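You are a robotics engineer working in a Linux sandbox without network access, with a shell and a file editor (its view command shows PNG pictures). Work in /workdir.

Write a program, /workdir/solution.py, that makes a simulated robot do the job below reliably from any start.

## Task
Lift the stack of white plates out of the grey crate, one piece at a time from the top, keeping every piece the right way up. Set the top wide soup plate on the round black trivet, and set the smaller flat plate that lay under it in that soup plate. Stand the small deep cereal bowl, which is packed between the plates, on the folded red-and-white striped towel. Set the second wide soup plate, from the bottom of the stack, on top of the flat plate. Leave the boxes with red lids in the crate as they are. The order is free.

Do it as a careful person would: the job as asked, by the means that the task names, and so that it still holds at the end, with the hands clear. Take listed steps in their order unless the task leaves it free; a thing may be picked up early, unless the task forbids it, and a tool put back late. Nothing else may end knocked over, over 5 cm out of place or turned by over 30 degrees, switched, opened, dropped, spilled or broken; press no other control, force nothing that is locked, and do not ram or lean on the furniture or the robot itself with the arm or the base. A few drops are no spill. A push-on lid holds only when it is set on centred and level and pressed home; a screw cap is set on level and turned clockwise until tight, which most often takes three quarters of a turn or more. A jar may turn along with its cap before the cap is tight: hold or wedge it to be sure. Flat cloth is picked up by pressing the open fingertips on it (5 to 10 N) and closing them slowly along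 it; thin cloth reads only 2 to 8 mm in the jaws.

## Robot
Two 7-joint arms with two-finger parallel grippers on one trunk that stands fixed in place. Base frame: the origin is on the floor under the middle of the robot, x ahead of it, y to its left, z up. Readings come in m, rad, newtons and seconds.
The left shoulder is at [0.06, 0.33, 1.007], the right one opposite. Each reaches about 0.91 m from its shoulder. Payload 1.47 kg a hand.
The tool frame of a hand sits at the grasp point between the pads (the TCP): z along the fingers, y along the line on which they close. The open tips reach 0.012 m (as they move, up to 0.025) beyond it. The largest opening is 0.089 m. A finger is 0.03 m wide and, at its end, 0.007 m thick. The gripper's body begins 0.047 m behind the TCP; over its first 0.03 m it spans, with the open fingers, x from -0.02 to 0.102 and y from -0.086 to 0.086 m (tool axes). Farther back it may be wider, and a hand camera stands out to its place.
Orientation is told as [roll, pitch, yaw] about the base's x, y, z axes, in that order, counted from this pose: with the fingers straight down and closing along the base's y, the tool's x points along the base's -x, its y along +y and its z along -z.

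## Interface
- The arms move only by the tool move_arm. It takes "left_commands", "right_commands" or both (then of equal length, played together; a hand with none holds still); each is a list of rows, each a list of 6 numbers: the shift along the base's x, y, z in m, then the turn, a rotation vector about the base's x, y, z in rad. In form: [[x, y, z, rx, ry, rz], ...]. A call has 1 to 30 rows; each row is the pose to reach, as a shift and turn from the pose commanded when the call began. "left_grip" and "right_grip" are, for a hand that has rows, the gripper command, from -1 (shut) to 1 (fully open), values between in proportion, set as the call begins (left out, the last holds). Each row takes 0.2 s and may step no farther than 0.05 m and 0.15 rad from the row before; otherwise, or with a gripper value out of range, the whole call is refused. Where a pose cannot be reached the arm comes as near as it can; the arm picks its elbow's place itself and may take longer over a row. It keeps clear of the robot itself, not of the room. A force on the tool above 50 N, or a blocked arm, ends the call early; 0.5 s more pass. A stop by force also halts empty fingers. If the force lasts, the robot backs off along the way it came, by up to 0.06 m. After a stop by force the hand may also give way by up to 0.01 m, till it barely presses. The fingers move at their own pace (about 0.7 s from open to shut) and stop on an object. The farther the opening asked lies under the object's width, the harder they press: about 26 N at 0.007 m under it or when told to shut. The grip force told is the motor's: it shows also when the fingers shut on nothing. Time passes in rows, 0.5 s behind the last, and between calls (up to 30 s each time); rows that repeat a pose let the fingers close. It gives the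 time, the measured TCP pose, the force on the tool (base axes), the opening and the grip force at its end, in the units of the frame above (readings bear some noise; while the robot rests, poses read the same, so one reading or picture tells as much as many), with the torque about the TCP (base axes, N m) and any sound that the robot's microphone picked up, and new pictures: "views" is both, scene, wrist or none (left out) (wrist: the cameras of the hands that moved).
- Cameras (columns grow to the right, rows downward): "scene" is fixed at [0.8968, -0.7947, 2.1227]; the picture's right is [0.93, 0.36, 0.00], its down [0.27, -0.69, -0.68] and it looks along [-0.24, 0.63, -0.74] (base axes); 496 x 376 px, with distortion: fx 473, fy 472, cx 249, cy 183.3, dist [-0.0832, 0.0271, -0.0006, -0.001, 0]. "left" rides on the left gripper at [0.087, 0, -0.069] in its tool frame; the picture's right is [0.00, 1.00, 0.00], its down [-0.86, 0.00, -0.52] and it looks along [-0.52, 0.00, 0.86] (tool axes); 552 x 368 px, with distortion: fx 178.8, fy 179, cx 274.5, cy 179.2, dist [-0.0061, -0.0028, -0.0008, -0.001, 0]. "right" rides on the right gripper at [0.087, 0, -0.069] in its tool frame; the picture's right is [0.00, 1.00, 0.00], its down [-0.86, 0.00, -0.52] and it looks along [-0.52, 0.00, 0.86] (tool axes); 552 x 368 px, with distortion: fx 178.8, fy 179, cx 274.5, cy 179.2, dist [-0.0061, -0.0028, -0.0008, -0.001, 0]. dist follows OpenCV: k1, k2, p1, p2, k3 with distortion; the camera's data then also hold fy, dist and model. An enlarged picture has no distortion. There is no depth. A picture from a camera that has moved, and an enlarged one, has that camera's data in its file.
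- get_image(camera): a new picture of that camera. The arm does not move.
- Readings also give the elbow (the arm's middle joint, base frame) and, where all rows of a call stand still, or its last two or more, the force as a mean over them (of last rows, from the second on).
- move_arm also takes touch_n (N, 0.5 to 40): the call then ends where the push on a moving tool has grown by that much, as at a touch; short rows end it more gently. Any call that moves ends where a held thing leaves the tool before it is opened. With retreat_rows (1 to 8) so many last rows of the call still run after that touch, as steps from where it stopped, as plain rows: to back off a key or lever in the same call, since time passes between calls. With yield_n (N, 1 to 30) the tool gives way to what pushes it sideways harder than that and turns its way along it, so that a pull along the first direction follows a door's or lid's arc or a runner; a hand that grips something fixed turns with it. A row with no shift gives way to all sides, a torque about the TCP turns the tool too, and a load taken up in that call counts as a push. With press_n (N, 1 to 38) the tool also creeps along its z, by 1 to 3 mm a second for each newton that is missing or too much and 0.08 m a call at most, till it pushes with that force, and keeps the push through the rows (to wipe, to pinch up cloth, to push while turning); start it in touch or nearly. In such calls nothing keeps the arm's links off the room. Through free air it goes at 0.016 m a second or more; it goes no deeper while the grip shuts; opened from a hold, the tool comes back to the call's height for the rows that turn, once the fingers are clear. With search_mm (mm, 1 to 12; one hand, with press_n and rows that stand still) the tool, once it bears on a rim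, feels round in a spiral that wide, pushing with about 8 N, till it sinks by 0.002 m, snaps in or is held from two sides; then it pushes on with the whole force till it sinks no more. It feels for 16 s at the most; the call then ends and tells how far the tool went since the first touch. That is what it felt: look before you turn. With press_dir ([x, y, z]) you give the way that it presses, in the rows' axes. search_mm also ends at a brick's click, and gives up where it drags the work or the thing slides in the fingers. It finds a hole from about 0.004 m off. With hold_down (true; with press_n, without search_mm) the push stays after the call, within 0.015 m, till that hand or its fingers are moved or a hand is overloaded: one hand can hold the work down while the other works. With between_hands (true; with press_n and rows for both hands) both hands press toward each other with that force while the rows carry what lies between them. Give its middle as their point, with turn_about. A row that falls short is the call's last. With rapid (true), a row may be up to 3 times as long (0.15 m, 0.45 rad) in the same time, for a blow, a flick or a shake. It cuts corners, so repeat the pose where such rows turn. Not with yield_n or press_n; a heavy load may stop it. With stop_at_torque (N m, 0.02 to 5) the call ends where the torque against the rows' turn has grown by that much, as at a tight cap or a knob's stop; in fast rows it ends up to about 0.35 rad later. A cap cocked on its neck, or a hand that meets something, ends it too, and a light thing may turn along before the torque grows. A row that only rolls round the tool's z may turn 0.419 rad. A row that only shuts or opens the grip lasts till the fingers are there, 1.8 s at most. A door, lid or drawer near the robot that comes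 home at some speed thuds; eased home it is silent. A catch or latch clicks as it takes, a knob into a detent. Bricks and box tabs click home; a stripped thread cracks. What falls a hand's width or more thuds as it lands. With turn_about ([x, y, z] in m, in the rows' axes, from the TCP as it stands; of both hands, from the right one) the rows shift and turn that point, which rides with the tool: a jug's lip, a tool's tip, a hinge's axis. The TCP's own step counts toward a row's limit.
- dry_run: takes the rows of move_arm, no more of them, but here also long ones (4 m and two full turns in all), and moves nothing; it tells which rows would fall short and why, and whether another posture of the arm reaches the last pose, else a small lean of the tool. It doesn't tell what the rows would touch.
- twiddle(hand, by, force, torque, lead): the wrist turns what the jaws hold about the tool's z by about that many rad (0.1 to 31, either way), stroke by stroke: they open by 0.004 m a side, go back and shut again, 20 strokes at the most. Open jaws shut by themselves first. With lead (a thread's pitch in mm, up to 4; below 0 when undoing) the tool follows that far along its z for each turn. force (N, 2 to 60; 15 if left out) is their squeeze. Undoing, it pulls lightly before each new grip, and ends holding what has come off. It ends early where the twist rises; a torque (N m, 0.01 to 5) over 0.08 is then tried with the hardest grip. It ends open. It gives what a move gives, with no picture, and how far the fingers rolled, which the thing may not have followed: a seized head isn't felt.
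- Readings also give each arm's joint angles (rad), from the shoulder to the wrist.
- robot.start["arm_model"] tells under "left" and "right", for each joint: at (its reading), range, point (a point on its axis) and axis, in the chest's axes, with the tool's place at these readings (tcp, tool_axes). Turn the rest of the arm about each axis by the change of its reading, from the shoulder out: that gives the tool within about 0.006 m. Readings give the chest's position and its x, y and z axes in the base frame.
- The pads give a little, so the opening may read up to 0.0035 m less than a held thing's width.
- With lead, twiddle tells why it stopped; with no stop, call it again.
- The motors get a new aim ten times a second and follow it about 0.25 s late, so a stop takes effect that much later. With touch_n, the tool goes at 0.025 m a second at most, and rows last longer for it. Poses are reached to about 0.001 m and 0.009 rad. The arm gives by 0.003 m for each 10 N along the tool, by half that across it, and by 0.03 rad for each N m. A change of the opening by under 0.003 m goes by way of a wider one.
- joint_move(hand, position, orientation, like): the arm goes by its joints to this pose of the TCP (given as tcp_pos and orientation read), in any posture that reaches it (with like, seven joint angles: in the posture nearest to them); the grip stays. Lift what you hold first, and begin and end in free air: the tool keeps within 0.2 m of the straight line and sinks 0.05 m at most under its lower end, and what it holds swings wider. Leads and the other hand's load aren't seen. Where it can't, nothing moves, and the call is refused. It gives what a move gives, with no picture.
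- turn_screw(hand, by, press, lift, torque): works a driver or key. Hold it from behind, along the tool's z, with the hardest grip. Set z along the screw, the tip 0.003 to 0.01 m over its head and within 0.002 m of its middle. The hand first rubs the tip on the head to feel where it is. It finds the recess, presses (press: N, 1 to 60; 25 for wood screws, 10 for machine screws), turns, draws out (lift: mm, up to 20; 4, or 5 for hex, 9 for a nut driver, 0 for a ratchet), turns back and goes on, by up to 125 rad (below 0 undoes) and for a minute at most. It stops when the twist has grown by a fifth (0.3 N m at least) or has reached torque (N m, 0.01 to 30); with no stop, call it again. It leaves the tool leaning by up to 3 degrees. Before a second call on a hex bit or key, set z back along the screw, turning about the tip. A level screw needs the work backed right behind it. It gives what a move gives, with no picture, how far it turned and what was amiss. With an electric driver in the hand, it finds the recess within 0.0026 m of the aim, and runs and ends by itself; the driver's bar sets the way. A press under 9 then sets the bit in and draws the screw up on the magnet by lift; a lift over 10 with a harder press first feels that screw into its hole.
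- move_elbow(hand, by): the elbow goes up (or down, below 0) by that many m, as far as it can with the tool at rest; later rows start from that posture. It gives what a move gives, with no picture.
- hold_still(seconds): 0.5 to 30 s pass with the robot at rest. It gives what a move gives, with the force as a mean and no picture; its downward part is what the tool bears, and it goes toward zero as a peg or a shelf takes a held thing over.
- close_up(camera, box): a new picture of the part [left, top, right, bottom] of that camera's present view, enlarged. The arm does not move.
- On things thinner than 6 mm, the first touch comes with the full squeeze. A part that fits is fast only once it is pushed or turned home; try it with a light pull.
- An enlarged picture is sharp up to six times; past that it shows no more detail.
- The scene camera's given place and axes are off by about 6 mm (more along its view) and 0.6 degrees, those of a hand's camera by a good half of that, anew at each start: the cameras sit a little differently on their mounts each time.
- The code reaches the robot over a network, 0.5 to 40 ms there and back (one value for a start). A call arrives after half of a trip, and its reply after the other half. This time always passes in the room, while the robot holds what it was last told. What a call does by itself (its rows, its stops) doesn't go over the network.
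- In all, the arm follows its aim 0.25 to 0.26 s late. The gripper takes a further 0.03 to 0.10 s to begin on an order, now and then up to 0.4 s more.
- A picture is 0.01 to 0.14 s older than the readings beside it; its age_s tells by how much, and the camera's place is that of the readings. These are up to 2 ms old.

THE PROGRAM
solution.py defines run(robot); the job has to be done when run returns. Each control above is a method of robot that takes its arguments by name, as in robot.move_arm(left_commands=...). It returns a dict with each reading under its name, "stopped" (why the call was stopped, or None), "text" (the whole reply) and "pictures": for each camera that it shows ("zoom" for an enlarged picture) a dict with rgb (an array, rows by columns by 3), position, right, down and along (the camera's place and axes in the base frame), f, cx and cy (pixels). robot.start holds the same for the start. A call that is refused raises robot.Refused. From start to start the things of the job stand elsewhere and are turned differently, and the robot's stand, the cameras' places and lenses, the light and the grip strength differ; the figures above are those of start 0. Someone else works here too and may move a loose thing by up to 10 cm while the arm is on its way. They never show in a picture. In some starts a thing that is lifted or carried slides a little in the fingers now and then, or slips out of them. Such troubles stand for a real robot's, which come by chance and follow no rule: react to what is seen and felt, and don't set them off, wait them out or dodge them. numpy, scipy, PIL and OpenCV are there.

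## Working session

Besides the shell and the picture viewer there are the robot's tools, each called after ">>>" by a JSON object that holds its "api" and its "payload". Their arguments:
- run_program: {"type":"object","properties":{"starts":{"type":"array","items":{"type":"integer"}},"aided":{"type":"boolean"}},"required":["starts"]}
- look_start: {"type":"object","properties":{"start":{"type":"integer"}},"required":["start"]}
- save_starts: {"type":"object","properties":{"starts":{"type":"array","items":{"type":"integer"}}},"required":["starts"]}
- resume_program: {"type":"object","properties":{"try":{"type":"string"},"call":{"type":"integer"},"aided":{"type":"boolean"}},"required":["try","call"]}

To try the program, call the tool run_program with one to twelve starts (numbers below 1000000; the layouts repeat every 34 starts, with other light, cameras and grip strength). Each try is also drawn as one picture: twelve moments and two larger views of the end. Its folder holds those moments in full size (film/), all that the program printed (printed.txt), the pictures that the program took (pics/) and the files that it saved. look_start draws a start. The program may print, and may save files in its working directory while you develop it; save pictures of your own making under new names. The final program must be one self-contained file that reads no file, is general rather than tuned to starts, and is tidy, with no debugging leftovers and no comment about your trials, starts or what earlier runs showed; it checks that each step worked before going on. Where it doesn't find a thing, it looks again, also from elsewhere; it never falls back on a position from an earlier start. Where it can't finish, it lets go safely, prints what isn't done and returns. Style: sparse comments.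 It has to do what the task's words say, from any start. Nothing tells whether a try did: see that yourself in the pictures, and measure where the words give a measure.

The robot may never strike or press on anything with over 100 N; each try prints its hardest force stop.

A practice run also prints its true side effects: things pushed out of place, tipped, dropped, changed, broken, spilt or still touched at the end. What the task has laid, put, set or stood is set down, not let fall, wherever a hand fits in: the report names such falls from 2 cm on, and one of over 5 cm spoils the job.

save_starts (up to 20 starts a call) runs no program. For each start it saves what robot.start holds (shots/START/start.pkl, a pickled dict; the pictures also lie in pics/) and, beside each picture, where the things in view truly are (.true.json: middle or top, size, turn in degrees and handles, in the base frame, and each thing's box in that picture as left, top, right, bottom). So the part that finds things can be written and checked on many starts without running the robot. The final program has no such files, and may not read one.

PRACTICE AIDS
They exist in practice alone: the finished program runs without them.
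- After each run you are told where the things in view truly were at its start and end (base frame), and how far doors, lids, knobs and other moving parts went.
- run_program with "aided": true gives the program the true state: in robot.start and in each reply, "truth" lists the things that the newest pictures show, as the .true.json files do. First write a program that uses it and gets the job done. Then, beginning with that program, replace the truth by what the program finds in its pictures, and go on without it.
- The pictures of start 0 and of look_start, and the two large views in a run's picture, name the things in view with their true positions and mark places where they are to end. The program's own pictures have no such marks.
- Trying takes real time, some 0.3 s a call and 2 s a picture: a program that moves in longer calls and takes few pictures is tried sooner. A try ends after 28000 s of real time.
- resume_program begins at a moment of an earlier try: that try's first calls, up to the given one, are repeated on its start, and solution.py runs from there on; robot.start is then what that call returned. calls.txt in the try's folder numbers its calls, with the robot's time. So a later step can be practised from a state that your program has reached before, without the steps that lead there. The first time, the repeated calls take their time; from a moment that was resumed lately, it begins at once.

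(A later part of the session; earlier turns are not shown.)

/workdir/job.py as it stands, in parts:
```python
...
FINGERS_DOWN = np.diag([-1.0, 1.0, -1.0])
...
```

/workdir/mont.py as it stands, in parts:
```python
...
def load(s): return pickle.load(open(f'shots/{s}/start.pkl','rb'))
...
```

>>> {"api": "run_program", "payload": {"starts": [0,3,4,6,8,9,14,17,18,22,27,30], "aided": true}}

```text
start 0: the program ran to its end; ended at 229 s after 148 calls; force stops 0; side effects: none; picture: runs/016_start0/film.png
truly, at the start (base frame, m): striped soup bowl middle [0.759, -0.125, 1.188], turned 0.0 degrees; trivet middle [0.862, 0.148, 0.919], turned 14.0 degrees; side plate middle [0.75, -0.13, 1.168], turned 0.0 degrees; cereal bowl middle [0.75, -0.13, 1.129], turned 0.0 degrees; folded tea towel middle [0.619, 0.24, 0.918], turned -15.0 degrees; striped soup bowl middle [0.75, -0.13, 1.113], turned 0.0 degrees
truly, at the end (base frame, m): striped soup bowl middle [0.863, 0.162, 0.952], turned -27.0 degrees; trivet middle [0.862, 0.148, 0.919], turned 14.0 degrees; side plate middle [0.858, 0.167, 0.949], turned 12.0 degrees; cereal bowl middle [0.619, 0.246, 0.961], turned 23.0 degrees; folded tea towel middle [0.619, 0.24, 0.918], turned -15.0 degrees; striped soup bowl middle [0.861, 0.162, 0.969], turned 18.0 degrees
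truly, parts that move: top sink unit drawer slides from 0 (shut) to 475 (open) mm: 0 at the start, 0 to 0 on the way, 0 at the end; second sink unit drawer slides from 0 (shut) to 475 (open) mm: 0 at the start, 0 to 0 on the way, 0 at the end

start 3: the program ran to its end; ended at 226 s after 148 calls; force stops 0; side effects: none; picture: runs/016_start3/film.png
truly, at the start (base frame, m): striped soup bowl middle [0.759, -0.125, 1.188], turned 0.0 degrees; trivet middle [0.885, 0.237, 0.919], turned -175.0 degrees; side plate middle [0.75, -0.13, 1.168], turned 0.0 degrees; cereal bowl middle [0.75, -0.13, 1.129], turned 0.0 degrees; folded tea towel middle [0.638, 0.204, 0.918], turned 121.0 degrees; striped soup bowl middle [0.75, -0.13, 1.113], turned 0.0 degrees
truly, at the end (base frame, m): striped soup bowl middle [0.881, 0.233, 0.952], turned -21.0 degrees; trivet middle [0.885, 0.237, 0.919], turned -175.0 degrees; side plate middle [0.873, 0.239, 0.949], turned 17.0 degrees; cereal bowl middle [0.629, 0.212, 0.961], turned 33.0 degrees; folded tea towel middle [0.638, 0.204, 0.918], turned 121.0 degrees; striped soup bowl middle [0.879, 0.235, 0.969], turned 28.0 degrees
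truly, parts that move: top sink unit drawer slides from 0 (shut) to 475 (open) mm: 0 at the start, 0 to 0 on the way, 0 at the end; second sink unit drawer slides from 0 (shut) to 475 (open) mm: 0 at the start, 0 to 0 on the way, 0 at the end

start 4: the program ran to its end; ended at 224 s after 152 calls; force stops 0; side effects: none; picture: runs/016_start4/film.png
truly, at the start (base frame, m): striped soup bowl middle [0.759, -0.125, 1.188], turned 0.0 degrees; trivet middle [0.869, 0.176, 0.919], turned 15.0 degrees; side plate middle [0.75, -0.13, 1.168], turned 0.0 degrees; cereal bowl middle [0.75, -0.13, 1.129], turned 0.0 degrees; folded tea towel middle [0.624, 0.231, 0.918], turned 73.0 degrees; striped soup bowl middle [0.75, -0.13, 1.113], turned 0.0 degrees
truly, at the end (base frame, m): striped soup bowl middle [0.869, 0.174, 0.952], turned -26.0 degrees; trivet middle [0.869, 0.176, 0.919], turned 15.0 degrees; side plate middle [0.862, 0.18, 0.949], turned 12.0 degrees; cereal bowl middle [0.621, 0.248, 0.961], turned 43.0 degrees; folded tea towel middle [0.624, 0.231, 0.918], turned 73.0 degrees; striped soup bowl middle [0.869, 0.178, 0.969], turned 17.0 degrees
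truly, parts that move: top sink unit drawer slides from 0 (shut) to 475 (open) mm: 0 at the start, 0 to 0 on the way, 0 at the end; second sink unit drawer slides from 0 (shut) to 475 (open) mm: 0 at the start, 0 to 0 on the way, 0 at the end

start 6: the program ran to its end; ended at 217 s after 157 calls; force stops 0; side effects: spare bowl was dropped, not set down; striped soup bowl was let fall 17 cm into its place; picture: runs/016_start6/film.png
truly, at the start (base frame, m): striped soup bowl middle [0.809, -0.125, 1.188], turned 0.0 degrees; trivet middle [0.893, 0.163, 0.919], turned 165.0 degrees; side plate middle [0.8, -0.13, 1.168], turned 0.0 degrees; cereal bowl middle [0.8, -0.13, 1.129], turned 0.0 degrees; folded tea towel middle [0.655, 0.178, 0.918], turned 110.0 degrees; striped soup bowl middle [0.8, -0.13, 1.113], turned 0.0 degrees
truly, at the end (base frame, m): striped soup bowl middle [0.781, 0.28, 0.937], turned -21.0 degrees; trivet middle [0.894, 0.163, 0.919], turned 165.0 degrees; side plate middle [0.795, -0.128, 1.167], turned 0.0 degrees; cereal bowl middle [0.796, -0.128, 1.128], turned 0.0 degrees; folded tea towel middle [0.641, 0.174, 0.918], turned 114.0 degrees; striped soup bowl middle [0.796, -0.128, 1.112], turned 0.0 degrees
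truly, parts that move: top sink unit drawer slides from 0 (shut) to 475 (open) mm: 0 at the start, 0 to 0 on the way, 0 at the end

start 8: the program ran to its end; ended at 219 s after 148 calls; force stops 0; side effects: none; picture: runs/016_start8/film.png
truly, at the start (base frame, m): striped soup bowl middle [0.709, -0.125, 1.188], turned 0.0 degrees; trivet middle [0.799, 0.158, 0.919], turned -171.0 degrees; side plate middle [0.7, -0.13, 1.168], turned 0.0 degrees; cereal bowl middle [0.7, -0.13, 1.129], turned 0.0 degrees; folded tea towel middle [0.554, 0.141, 0.918], turned 155.0 degrees; striped soup bowl middle [0.7, -0.13, 1.113], turned 0.0 degrees
truly, at the end (base frame, m): striped soup bowl middle [0.803, 0.157, 0.952], turned -27.0 degrees; trivet middle [0.799, 0.158, 0.919], turned -171.0 degrees; side plate middle [0.797, 0.163, 0.949], turned 13.0 degrees; cereal bowl middle [0.552, 0.149, 0.961], turned 27.0 degrees; folded tea towel middle [0.554, 0.141, 0.918], turned 155.0 degrees; striped soup bowl middle [0.804, 0.157, 0.969], turned 27.0 degrees; oblong box lid middle [0.7, -0.13, 1.081], turned 0.0 degrees
truly, parts that move: second sink unit drawer slides from 0 (shut) to 475 (open) mm: 0 at the start, 0 to 0 on the way, 0 at the end; top sink unit drawer slides from 0 (shut) to 475 (open) mm: 0 at the start, 0 to 0 on the way, 0 at the end

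start 9: the program ran to its end; ended at 240 s after 153 calls; force stops 0; side effects: none; picture: runs/016_start9/film.png
truly, at the start (base frame, m): striped soup bowl middle [0.759, -0.125, 1.188], turned 0.0 degrees; trivet middle [0.915, 0.233, 0.919], turned -170.0 degrees; side plate middle [0.75, -0.13, 1.168], turned 0.0 degrees; cereal bowl middle [0.75, -0.13, 1.129], turned 0.0 degrees; folded tea towel middle [0.616, 0.177, 0.918], turned 62.0 degrees; striped soup bowl middle [0.75, -0.13, 1.113], turned 0.0 degrees
truly, at the end (base frame, m): striped soup bowl middle [0.894, 0.237, 0.952], turned -21.0 degrees; trivet middle [0.915, 0.233, 0.919], turned -170.0 degrees; side plate middle [0.89, 0.24, 0.949], turned 19.0 degrees; cereal bowl middle [0.597, 0.181, 0.961], turned 32.0 degrees; folded tea towel middle [0.616, 0.177, 0.918], turned 62.0 degrees; striped soup bowl middle [0.893, 0.238, 0.969], turned 32.0 degrees
truly, parts that move: top sink unit drawer slides from 0 (shut) to 475 (open) mm: 0 at the start, 0 to 0 on the way, 0 at the end; second sink unit drawer slides from 0 (shut) to 475 (open) mm: 0 at the start, 0 to 0 on the way, 0 at the end

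start 14: the program ran to its end; ended at 218 s after 148 calls; force stops 0; side effects: none; picture: runs/016_start14/film.png
truly, at the start (base frame, m): striped soup bowl middle [0.809, -0.075, 1.188], turned 0.0 degrees; trivet middle [0.898, 0.23, 0.919], turned 164.0 degrees; side plate middle [0.8, -0.08, 1.168], turned 0.0 degrees; cereal bowl middle [0.8, -0.08, 1.129], turned 0.0 degrees; folded tea towel middle [0.65, 0.268, 0.918], turned -62.0 degrees; striped soup bowl middle [0.8, -0.08, 1.113], turned 0.0 degrees
truly, at the end (base frame, m): striped soup bowl middle [0.902, 0.23, 0.952], turned -26.0 degrees; trivet middle [0.898, 0.23, 0.919], turned 164.0 degrees; side plate middle [0.897, 0.233, 0.949], turned 14.0 degrees; cereal bowl middle [0.649, 0.265, 0.961], turned 10.0 degrees; folded tea towel middle [0.65, 0.268, 0.918], turned -62.0 degrees; striped soup bowl middle [0.903, 0.229, 0.969], turned 26.0 degrees
truly, parts that move: top sink unit drawer slides from 0 (shut) to 475 (open) mm: 0 at the start, 0 to 0 on the way, 0 at the end; second sink unit drawer slides from 0 (shut) to 475 (open) mm: 0 at the start, 0 to 0 on the way, 0 at the end

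start 17: the program ran to its end; ended at 223 s after 148 calls; force stops 0; side effects: none; picture: runs/016_start17/film.png
truly, at the start (base frame, m): striped soup bowl middle [0.759, -0.075, 1.188], turned 0.0 degrees; trivet middle [0.86, 0.202, 0.919], turned 83.0 degrees; side plate middle [0.75, -0.08, 1.168], turned 0.0 degrees; cereal bowl middle [0.75, -0.08, 1.129], turned 0.0 degrees; folded tea towel middle [0.615, 0.22, 0.918], turned -173.0 degrees; striped soup bowl middle [0.75, -0.08, 1.113], turned 0.0 degrees
truly, at the end (base frame, m): striped soup bowl middle [0.861, 0.21, 0.952], turned -26.0 degrees; trivet middle [0.86, 0.202, 0.919], turned 83.0 degrees; side plate middle [0.854, 0.213, 0.949], turned 13.0 degrees; cereal bowl middle [0.612, 0.232, 0.961], turned 20.0 degrees; folded tea towel middle [0.615, 0.22, 0.918], turned -173.0 degrees; striped soup bowl middle [0.862, 0.212, 0.969], turned 32.0 degrees
truly, parts that move: top sink unit drawer slides from 0 (shut) to 475 (open) mm: 0 at the start, 0 to 0 on the way, 0 at the end; second sink unit drawer slides from 0 (shut) to 475 (open) mm: 0 at the start, 0 to 0 on the way, 0 at the end

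start 18: the program ran to its end; ended at 221 s after 148 calls; force stops 0; side effects: none; picture: runs/016_start18/film.png
truly, at the start (base frame, m): striped soup bowl middle [0.759, -0.125, 1.188], turned 0.0 degrees; trivet middle [0.863, 0.149, 0.919], turned -73.0 degrees; side plate middle [0.75, -0.13, 1.168], turned 0.0 degrees; cereal bowl middle [0.75, -0.13, 1.129], turned 0.0 degrees; folded tea towel middle [0.614, 0.231, 0.918], turned 15.0 degrees; striped soup bowl middle [0.75, -0.13, 1.113], turned 0.0 degrees
truly, at the end (base frame, m): striped soup bowl middle [0.864, 0.163, 0.952], turned -27.0 degrees; trivet middle [0.863, 0.149, 0.919], turned -73.0 degrees; side plate middle [0.857, 0.17, 0.949], turned 11.0 degrees; cereal bowl middle [0.61, 0.239, 0.961], turned 29.0 degrees; folded tea towel middle [0.614, 0.231, 0.918], turned 15.0 degrees; striped soup bowl middle [0.863, 0.163, 0.969], turned 22.0 degrees
truly, parts that move: top sink unit drawer slides from 0 (shut) to 475 (open) mm: 0 at the start, 0 to 0 on the way, 0 at the end; second sink unit drawer slides from 0 (shut) to 475 (open) mm: 0 at the start, 0 to 0 on the way, 0 at the end

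start 22: the program ran to its end; ended at 320 s after 210 calls; force stops 0; side effects: none; picture: runs/016_start22/film.png
truly, at the start (base frame, m): striped soup bowl middle [0.759, -0.125, 1.188], turned 0.0 degrees; trivet middle [0.809, 0.228, 0.919], turned 91.0 degrees; side plate middle [0.75, -0.13, 1.168], turned 0.0 degrees; cereal bowl middle [0.75, -0.13, 1.129], turned 0.0 degrees; folded tea towel middle [0.597, 0.224, 0.918], turned -101.0 degrees; striped soup bowl middle [0.75, -0.13, 1.113], turned 0.0 degrees
truly, at the end (base frame, m): striped soup bowl middle [0.813, 0.223, 0.952], turned -23.0 degrees; trivet middle [0.809, 0.228, 0.919], turned 91.0 degrees; side plate middle [0.803, 0.234, 0.95], turned 15.0 degrees; cereal bowl middle [0.58, 0.227, 0.961], turned 33.0 degrees; folded tea towel middle [0.597, 0.224, 0.918], turned -101.0 degrees; striped soup bowl middle [0.812, 0.226, 0.97], turned 37.0 degrees
truly, parts that move: top sink unit drawer slides from 0 (shut) to 475 (open) mm: 0 at the start, 0 to 0 on the way, 0 at the end; second sink unit drawer slides from 0 (shut) to 475 (open) mm: 0 at the start, 0 to 0 on the way, 0 at the end

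start 27: the program ran to its end; ended at 220 s after 148 calls; force stops 0; side effects: none; picture: runs/016_start27/film.png
truly, at the start (base frame, m): striped soup bowl middle [0.809, -0.075, 1.188], turned 0.0 degrees; trivet middle [0.901, 0.234, 0.919], turned -96.0 degrees; side plate middle [0.8, -0.08, 1.168], turned 0.0 degrees; cereal bowl middle [0.8, -0.08, 1.129], turned 0.0 degrees; folded tea towel middle [0.667, 0.177, 0.918], turned -96.0 degrees; striped soup bowl middle [0.8, -0.08, 1.113], turned 0.0 degrees
truly, at the end (base frame, m): striped soup bowl middle [0.903, 0.234, 0.952], turned -26.0 degrees; trivet middle [0.901, 0.234, 0.919], turned -96.0 degrees; side plate middle [0.897, 0.237, 0.949], turned 14.0 degrees; cereal bowl middle [0.659, 0.178, 0.961], turned 5.0 degrees; folded tea towel middle [0.667, 0.177, 0.918], turned -96.0 degrees; striped soup bowl middle [0.904, 0.234, 0.969], turned 31.0 degrees
truly, parts that move: top sink unit drawer slides from 0 (shut) to 475 (open) mm: 0 at the start, 0 to 0 on the way, 0 at the end; second sink unit drawer slides from 0 (shut) to 475 (open) mm: 0 at the start, 0 to 0 on the way, 0 at the end

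start 30: the program ran to its end; ended at 226 s after 148 calls; force stops 0; side effects: none; picture: runs/016_start30/film.png
truly, at the start (base frame, m): striped soup bowl middle [0.759, -0.175, 1.188], turned 0.0 degrees; trivet middle [0.874, 0.092, 0.919], turned 10.0 degrees; side plate middle [0.75, -0.18, 1.168], turned 0.0 degrees; cereal bowl middle [0.75, -0.18, 1.129], turned 0.0 degrees; folded tea towel middle [0.625, 0.17, 0.918], turned 174.0 degrees; striped soup bowl middle [0.75, -0.18, 1.113], turned 0.0 degrees
truly, at the end (base frame, m): striped soup bowl middle [0.872, 0.106, 0.952], turned -29.0 degrees; trivet middle [0.874, 0.092, 0.919], turned 10.0 degrees; side plate middle [0.866, 0.112, 0.949], turned 11.0 degrees; cereal bowl middle [0.614, 0.179, 0.961], turned 35.0 degrees; folded tea towel middle [0.625, 0.17, 0.918], turned 174.0 degrees; striped soup bowl middle [0.871, 0.105, 0.969], turned 19.0 degrees
truly, parts that move: top sink unit drawer slides from 0 (shut) to 475 (open) mm: 0 at the start, 0 to 0 on the way, 0 at the end; second sink unit drawer slides from 0 (shut) to 475 (open) mm: 0 at the start, 0 to 0 on the way, 0 at the end
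```

```bash
cd /workdir; python3 summ.py 016; cut -c1-200 runs/016_start6/trace.txt | sed -n '/plan_hold/,$p' | head -60
```

```text
016_start0 top 14/t0 flat  7/t3 last  2/t3 bowl  6/t0 | 35-35-34 25-26-24 33-31-36 36-37-35 | 
016_start3 top  6/t0 flat 10/t4 last  3/t4 bowl 12/t0 | 36-36-34 26-27-24 29-31-32 35-35-29 | 
016_start4 top  2/t0 flat  9/t4 last  4/t4 bowl 17/t0 | 38-37-36 26-26-24 27v15-27v14-35v11 36-31-31 | 
016_start6 top 163/t4 flat 408/t0 last 408/t0 bowl 339/t0 | 39  28v36     | Trying the top soup plate again: it slipped out of the fingers. Trying the top soup plate again: it is not where it was. Trying the top soup plate again: it slid in the fingers. Trying the top soup plate again: it is not where it was. Trying the top soup plate again: it is not where it was. Trying the top soup plate again: it is not where it was. Trying the top soup plate again: it is not where it was. Stopped: the top soup plate could not be brought to its place. Not in place: the top soup plate, the flat plate, the cereal bowl, the second soup plate pop, pop snap, snap moved ['folded tea towel'] 
016_start8 top  4/t0 flat  8/t4 last  1/t4 bowl  8/t0 | 32-34-34 25-25-24 32-27-35 37-37-36 | 
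016_start9 top 21/t0 flat  5/t2 last  1/t2 bowl 19/t0 | 32-35-36 27-18v48-18v49 36v9-34v18-16 38-36-35 | 
016_start14 top  4/t0 flat  6/t3 last  1/t3 bowl  3/t0 | 34-33-34 25-27-27 32-32-36 37-40-38 | 
016_start17 top  8/t0 flat  8/t3 last  2/t3 bowl 12/t0 | 40-35-35 26-26-25 30-28-28 34-35-34 | 
016_start18 top 14/t0 flat 10/t4 last  1/t4 bowl  9/t0 | 34-36-33 26-27-26 32-32-34 36-35-35 | 
016_start22 top  6/t0 flat 15/t6 last  3/t6 bowl 17/t0 | 39-35-38 26-27-27 36v24 28v12-28v12-28v12 26v32 37-38-38 | Trying the cereal bowl again: it slid in the fingers. Trying the second soup plate again: it slid in the fingers. pop snap 
016_start27 top  2/t0 flat  7/t3 last  1/t3 bowl  8/t0 | 35-36-34 26-27-27 36-34-36 35-35-35 | 
016_start30 top 14/t0 flat  8/t4 last  1/t4 bowl 14/t0 | 34-35-35 26-27-26 29-31-35 38-36-37 | 
   ~ plan_hold az 169 skew 0
15 36 l joint_move [0.74, 0.2005, 1.2995] F [-0.4, 1.0, -0.9] T0.02 w 0.0888 q [0.2 0.2 0.3 0.6] 
16 39 l pick [0.6235, -0.0904, 1.2971] F [0.2, 0.0, 0.3] T0.01 w 0.0277 q [ 0.7  0.3 -0.6  0.9] 
       oblong b [0.8, -0.13, 1.081] t0 | plastic  [0.8, -0.13, 0.995] t0 | square b [0.8, -0.13, 1.013] t0
   ~ best_fit [0.8091, -0.1235, 1.2099] t0 [0.867] r0.127
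18 41 l pick [0.6572, -0.0909, 1.2383] F [-0.8, 0.2, 0.1] T0.04 w 0.0277 q [ 0.7  0.4 -0.6  0.8] 
   ~ best_fit [0.8089, -0.1237, 1.2105] t0 [0.817] r0.127
20 42 l pick [0.6651, -0.094, 1.2296] F [-0.1, -0.3, 1.0] T0.04 w 0.0277 q [ 0.7  0.4 -0.6  0.8] 
21 44 l pick [0.6964, -0.1023, 1.2088] F [0.5, 0.7, 0.5] T0.05 w 0.0277 q [ 0.7  0.5 -0.6  0.7] 
22 45 l grip<pick [0.6965, -0.1022, 1.2085] F [0.4, -1.4, -0.6] T0.05 w 0.0123 q [ 0.7  0.5 -0.6  0.7] {'heard': 'pop, pop'}
23 47 l grip<pick [0.696, -0.1018, 1.2098] F [-0.3, -0.3, -0.3] T0.62 w 0.0044 q [ 0.7  0.5 -0.6  0.8] {'heard': 'snap, snap'}
24 50 l lift [0.6959, -0.1026, 1.2434] F [-0.6, 0.9, -5.3] T0.60 w 0.0044 q [ 0.7  0.6 -0.5  0.9] 
       cereal b [0.8, -0.13, 1.128] t0 | oblong b [0.8, -0.13, 1.08] t0 | side pla [0.8, -0.13, 1.167] t0 | striped  [0.8, -0.13, 1.112] t0 | striped  [0.811, -0.126, 1.227] t0
   ~ best_fit [0.8067, -0.1257, 1.2493] t0 [0.703 0.533] r0.127
   ~ measure bite 0.0392 droop 0.001
27 52 l carry [0.6431, -0.0666, 1.324] F [-0.4, 0.7, -5.4] T0.47 w 0.0115 q [ 0.7  0.4 -0.5  1. ] 
28 56 l carry [0.7911, 0.2162, 1.2575] F [-0.2, 0.8, 0.8] T0.03 w 0.0 q [-0.1  0.5  0.5  0.9] {'stopped in row 18 (left hand)': 'the held thing left the tool; the commanded pose is now the measured o'
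Trying the top soup plate again: it slipped out of the fingers.
29 58 l rise<withdraw [0.7921, 0.2169, 1.2531] F [0.0, 0.3, -0.7] T0.02 w 0.0 q [-0.1  0.5  0.5  0.9] 
30 60 l withdraw [0.7371, 0.2004, 1.3001] F [0.1, 0.8, -0.1] T0.03 w 0.0 q [0.1 0.2 0.2 0.6] 
31 62 l joint_move [0.4547, 0.2368, 1.3146] F [-0.1, 0.9, 0.5] T0.02 w 0.0 q [ 0.4 -0.9  0.   0.4] 
       folded t [0.641, 0.174, 0.918] t0 | side pla [0.799, -0.13, 1.167] t0 | striped  [0.781, 0.28, 0.937] t4 | trivet [0.894, 0.163, 0.919] t0
   ~ best_fit None r0.127
   ~ best_fit None r0.127
   ~ best_fit None r0.127
   ~ best_fit [0.7965, -0.1305, 1.134] t0 [0.559 0.52 ] r0.127
   ~ best_fit None r0.090
35 70 r joint_move [0.5257, -0.4289, 1.3744] F [-0.1, 0.2, 0.9] T0.02 w 0.0886 q [ 0.5 -0.4  0.7  1.2] 
36 72 l joint_move [0.5404, 0.35, 1.3409] F [-0.9, -0.7, -0.1] T0.05 w 0.089 q [ 0.6 -0.6  0.2  0.7] 
   ~ best_fit None r0.090
39 73 r joint_move [0.4325, -0.3766, 1.3461] F [-0.9, 0.6, -0.3] T0.06 w 0.0886 q [ 0.2 -0.9  0.6  0.9] 
40 76 l joint_move [0.4773, 0.0999, 1.3723] F [0.0, 0.9, 0.1] T0.01 w 0.089 q [-0.1 -0.6 -0.3  0.7] 
   ~ best_fit [0.8928, 0.16, 0.9259] t0 [0.637] r0.090
   ~ plan_hold az 168 skew 0
43 78 l joint_move [0.7395, 0.1998, 1.3013] F [0.6, -0.4, -0.2] T0.03 w 0.089 q [0.2 0.2 0.3 0.6] 
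44 81 l pick [0.6174, -0.092, 1.219] F [0.3, -0.4, -0.4] T0.02 w 0.0276 q [ 0.7  0.2 -0.7  0.7] 
   ~ best_fit [0.7995, -0.1288, 1.1332] t1 [0.544] r0.127
46 83 l pick [0.648, -0.0957, 1.1651] F [-0.2, -0.4, 0.2] T0.02 w 0.0276 q [ 0.7  0.3 -0.7  0.6] 
   ~ best_fit None r0.127
Trying the top soup plate again: it is not where it was.
48 84 l rise<withdraw [0.6475, -0.0933, 1.259] F [0.0, 0.0, 0.0] T0.05 w 0.0276 q [ 0.7  0.4 -0.6  0.9] 
49 86 l withdraw [0.7391, 0.1968, 1.2994] F [-0.5, -0.6, -0.2] T0.06 w 0.0276 q [0.1 0.2 0.2 0.6] 
50 90 l joint_move [0.4545, 0.2373, 1.316] F [0.0, -0.2, 0.8] T0.04 w 0.0276 q [ 0.4 -0.9 -0.   0.4] 
   ~ best_fit None r0.127
   ~ best_fit [0.7967, -0.1309, 1.134] t0 [0.555 0.523] r0.127
   ~ best_fit None r0.090
54 94 r joint_move [0.5256, -0.4286, 1.3747] F [-0.2, -0.1, -0.5] T0.02 w 0.0886 q [ 0.6 -0.4  0.7  1.2] 
55 96 l joint_move [0.5402, 0.3504, 1.3418] F [-1.1, 0.2, 0.2] T0.01 w 0.0888 q [ 0.6 -0.6  0.2  0.7] 
   ~ best_fit None r0.090
58 97 r joint_move [0.4329, -0.3762, 1.3466] F [0.6, -0.9, 0.0] T0.05 w 0.0886 q [ 0.3 -0.9  0.6  0.9] 
59 99 l joint_move [0.4782, 0.0994, 1.3724] F [-0.3, -0.7, -0.6] T0.06 w 0.0888 q [-0.1 -0.6 -0.3  0.7] 
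   ~ best_fit [0.8927, 0.1602, 0.9261] t0 [0.641] r0.090
   ~ plan_hold az 168 skew 0
62 102 l joint_move [0.74, 0.2, 1.2997] F [-0.2, 0.3, 0.1] T0.05 w 0.0888 q [0.1 0.2 0.3 0.6] 
63 104 l pick [0.6174, -0.0953, 1.2244] F [0.2, 0.3, 0.2] T0.06 w 0.0279 q [ 0.7  0.3 -0.7  0.7] 
   ~ best_fit [0.7996, -0.1289, 1.1338] t1 [0.532] r0.127
65 105 l pick [0.6458, -0.0953, 1.1615] F [-0.7, 1.0, 0.1] T0.06 w 0.0279 q [ 0.7  0.3 -0.8  0.6] 
   ~ best_fit [0.8, -0.1291, 1.1334] t0 [0.509] r0.127
67 106 l pick [0.6584, -0.0994, 1.153] F [0.8, -0.5, -0.6] T0.09 w 0.0279 q [ 0.7  0.4 -0.8  0.6] 
68 108 l pick [0.6877, -0.1048, 1.1321] F [-0.5, 0.1, -0.3] T0.04 w 0.0279 q [ 0.6  0.5 -0.7  0.6] 
```

View /workdir/runs/016_start6/film.png

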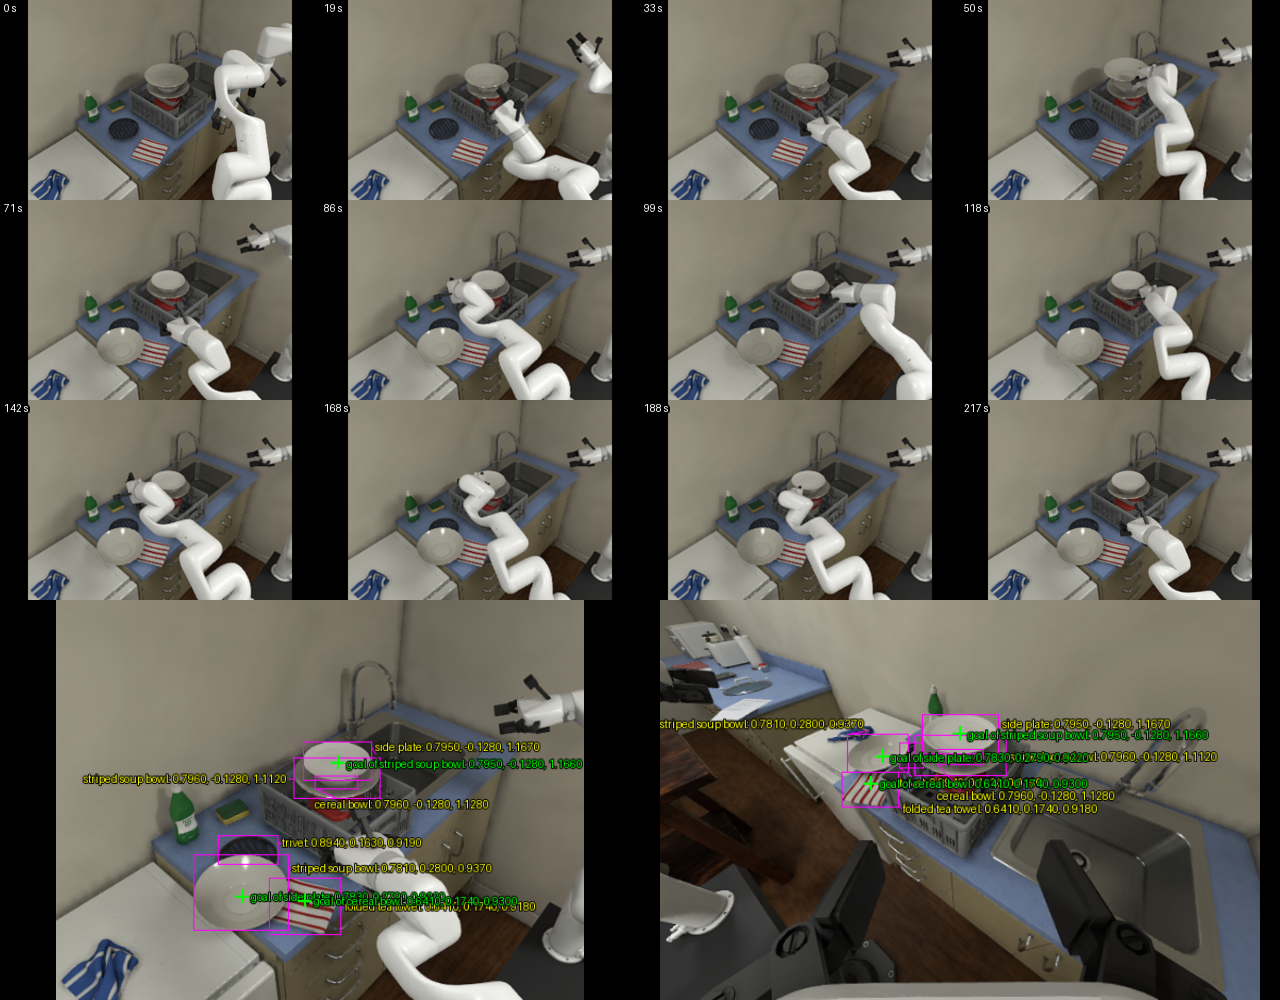

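```bash
cd /workdir; cat > slides.py <<'E'
import pickle,sys,glob,numpy as np
from job import *
np.set_printoptions(precision=0,suppress=True,linewidth=200)
for d in sorted(sum([glob.glob('runs/%s'%a) for a in sys.argv[1:]],[])):
    log=pickle.load(open(d+'/log.pkl','rb')); seen=set(); rows=[]; prev=None
    for r in log:
        tag=r['tag'].split('<')[0]; st=r['state']
        if tag in('pick',): 
            if rows: 
                if np.ptp([x[1] for x in rows],axis=0).max()>4 or rows[0][2]>3: print(d[5:],rows[0][0],'F%.0f'%rows[0][5],' '.join('%s t%d w%.0f @%.0f'%(x[1],x[2],x[3],x[4]) for x in rows))
            rows=[]
        if tag not in('lift','carry','inspect') : continue
        for h in('left','right'):
            if st[h+'_gripper_width']<0.03:
                p=np.array(st[h+'_tcp_pos']); R=Rotation.from_euler('xyz',st[h+'_orientation']).as_matrix()@FINGERS_DOWN
                c=[t for t in r.get('truth') or [] if t['name'] in('striped soup bowl','side plate','cereal bowl') and np.linalg.norm(t['centre']-p)<0.15 and (t['name']=='cereal bowl')==(h=='right')]
                if c and st['clock'] not in seen and r['cam']==h:
                    t=max(c,key=lambda t:t['centre'][2]); seen.add(st['clock'])
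                    rows.append((t['name'][:6],1000*R.T@(t['centre']-p),t.get('tilt',0),1000*st[h+'_gripper_width'],st['clock'],st[h+'_finger_force']))
    if rows and (np.ptp([x[1] for x in rows],axis=0).max()>4 or rows[0][2]>3): print(d[5:],rows[0][0],'F%.0f'%rows[0][5],' '.join('%s t%d w%.0f @%.0f'%(x[1],x[2],x[3],x[4]) for x in rows))
E
python3 slides.py '016_*'; grep -h -A22 -m1 "plan_hold az 1[2-4]" runs/016_start9/trace.txt | tail -12 | cut -c1-180;  for s in 0 3 4 6 8 9 14 17 18 22 27 30; do python3 - $s <<'E'
import pickle,sys
L=pickle.load(open(f'/workdir/runs/016_start{sys.argv[1]}/log.pkl','rb'))
print(sys.argv[1],max(r['state']['left_finger_force'] for r in L),max(r['state']['right_finger_force'] for r in L),end='; ')
E
done
```

```text
016_start22 side p F26 [ 2. 30. 97.] t1 w4 @94 [ 3. 28. 85.] t14 w4 @101 [ 3. 27. 85.] t13 w4 @104
016_start22 cereal F28 [-24.  53.  45.] t14 w14 @142
016_start22 cereal F28 [-20.  57.  43.] t8 w14 @188 [-19.  57.  46.] t11 w14 @196 [-19.  57.  45.] t11 w14 @199
016_start22 stripe F25 [  0.  34. 123.] t11 w10 @252
016_start4 cereal F23 [-31.  55.  48.] t10 w16 @139 [-26.  58.  49.] t10 w15 @146 [-27.  58.  48.] t10 w15 @149
016_start4 stripe F22 [  0.  54. 104.] t1 w5 @194 [  2.  54. 109.] t7 w5 @202 [  2.  54. 109.] t7 w6 @205
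016_start6 side p F28 [-1. 81. 94.] t14 w11 @113
016_start9 side p F26 [-1. 30. 97.] t1 w5 @93 [  1.   2. 109.] t30 w9 @100 [  1.   2. 109.] t30 w9 @103
016_start9 cereal F28 [-15.  61.  40.] t4 w14 @146 [-17.  57.  46.] t11 w14 @152 [-18.  57.  46.] t10 w14 @156
       side pla [0.75, -0.13, 1.201] t1
   ~ best_fit [0.7482, -0.1258, 1.2118] t2 [0.804 0.556] r0.099
   ~ measure bite 0.0270 droop 0.002
58 96 l carry [0.6767, -0.0432, 1.3132] F [-0.3, 0.2, -3.3] T0.29 w 0.0093 q [0.4 0.4 0.5 0.9] 
59 100 l carry [0.8129, 0.2927, 1.2449] F [0.5, 0.3, -1.9] T0.30 w 0.0087 q [-0.1  0.6  0.7  1. ] 
       cereal b [0.75, -0.129, 1.128] t0 | side pla [0.889, 0.242, 1.185] t30
       side pla [0.889, 0.243, 1.185] t30
   ~ best_fit [0.8962, 0.2509, 1.1958] t30 [0.621 0.479] r0.099
   ~ measure bite 0.0181 droop 0.048
   ~ best_fit [0.8932, 0.2396, 0.9733] t1 [0.85] r0.127
62 103 l carry [0.8081, 0.2973, 1.1483] F [-0.8, 0.7, -2.8] T0.38 w 0.0087 q [-0.1  0.5  0.9  0.7] 
       side pla [0.884, 0.247, 1.089] t30
0 25.7 26.4; 3 24.5 25.4; 4 22.1 22.8; 6 27.9 0.2; 8 28.3 28.4; 9 28.0 28.1; 14 24.7 24.7; 17 23.7 24.1; 18 21.9 22.8; 22 27.6 28.1; 27 27.7 28.4; 30 24.8 25.0; 
```

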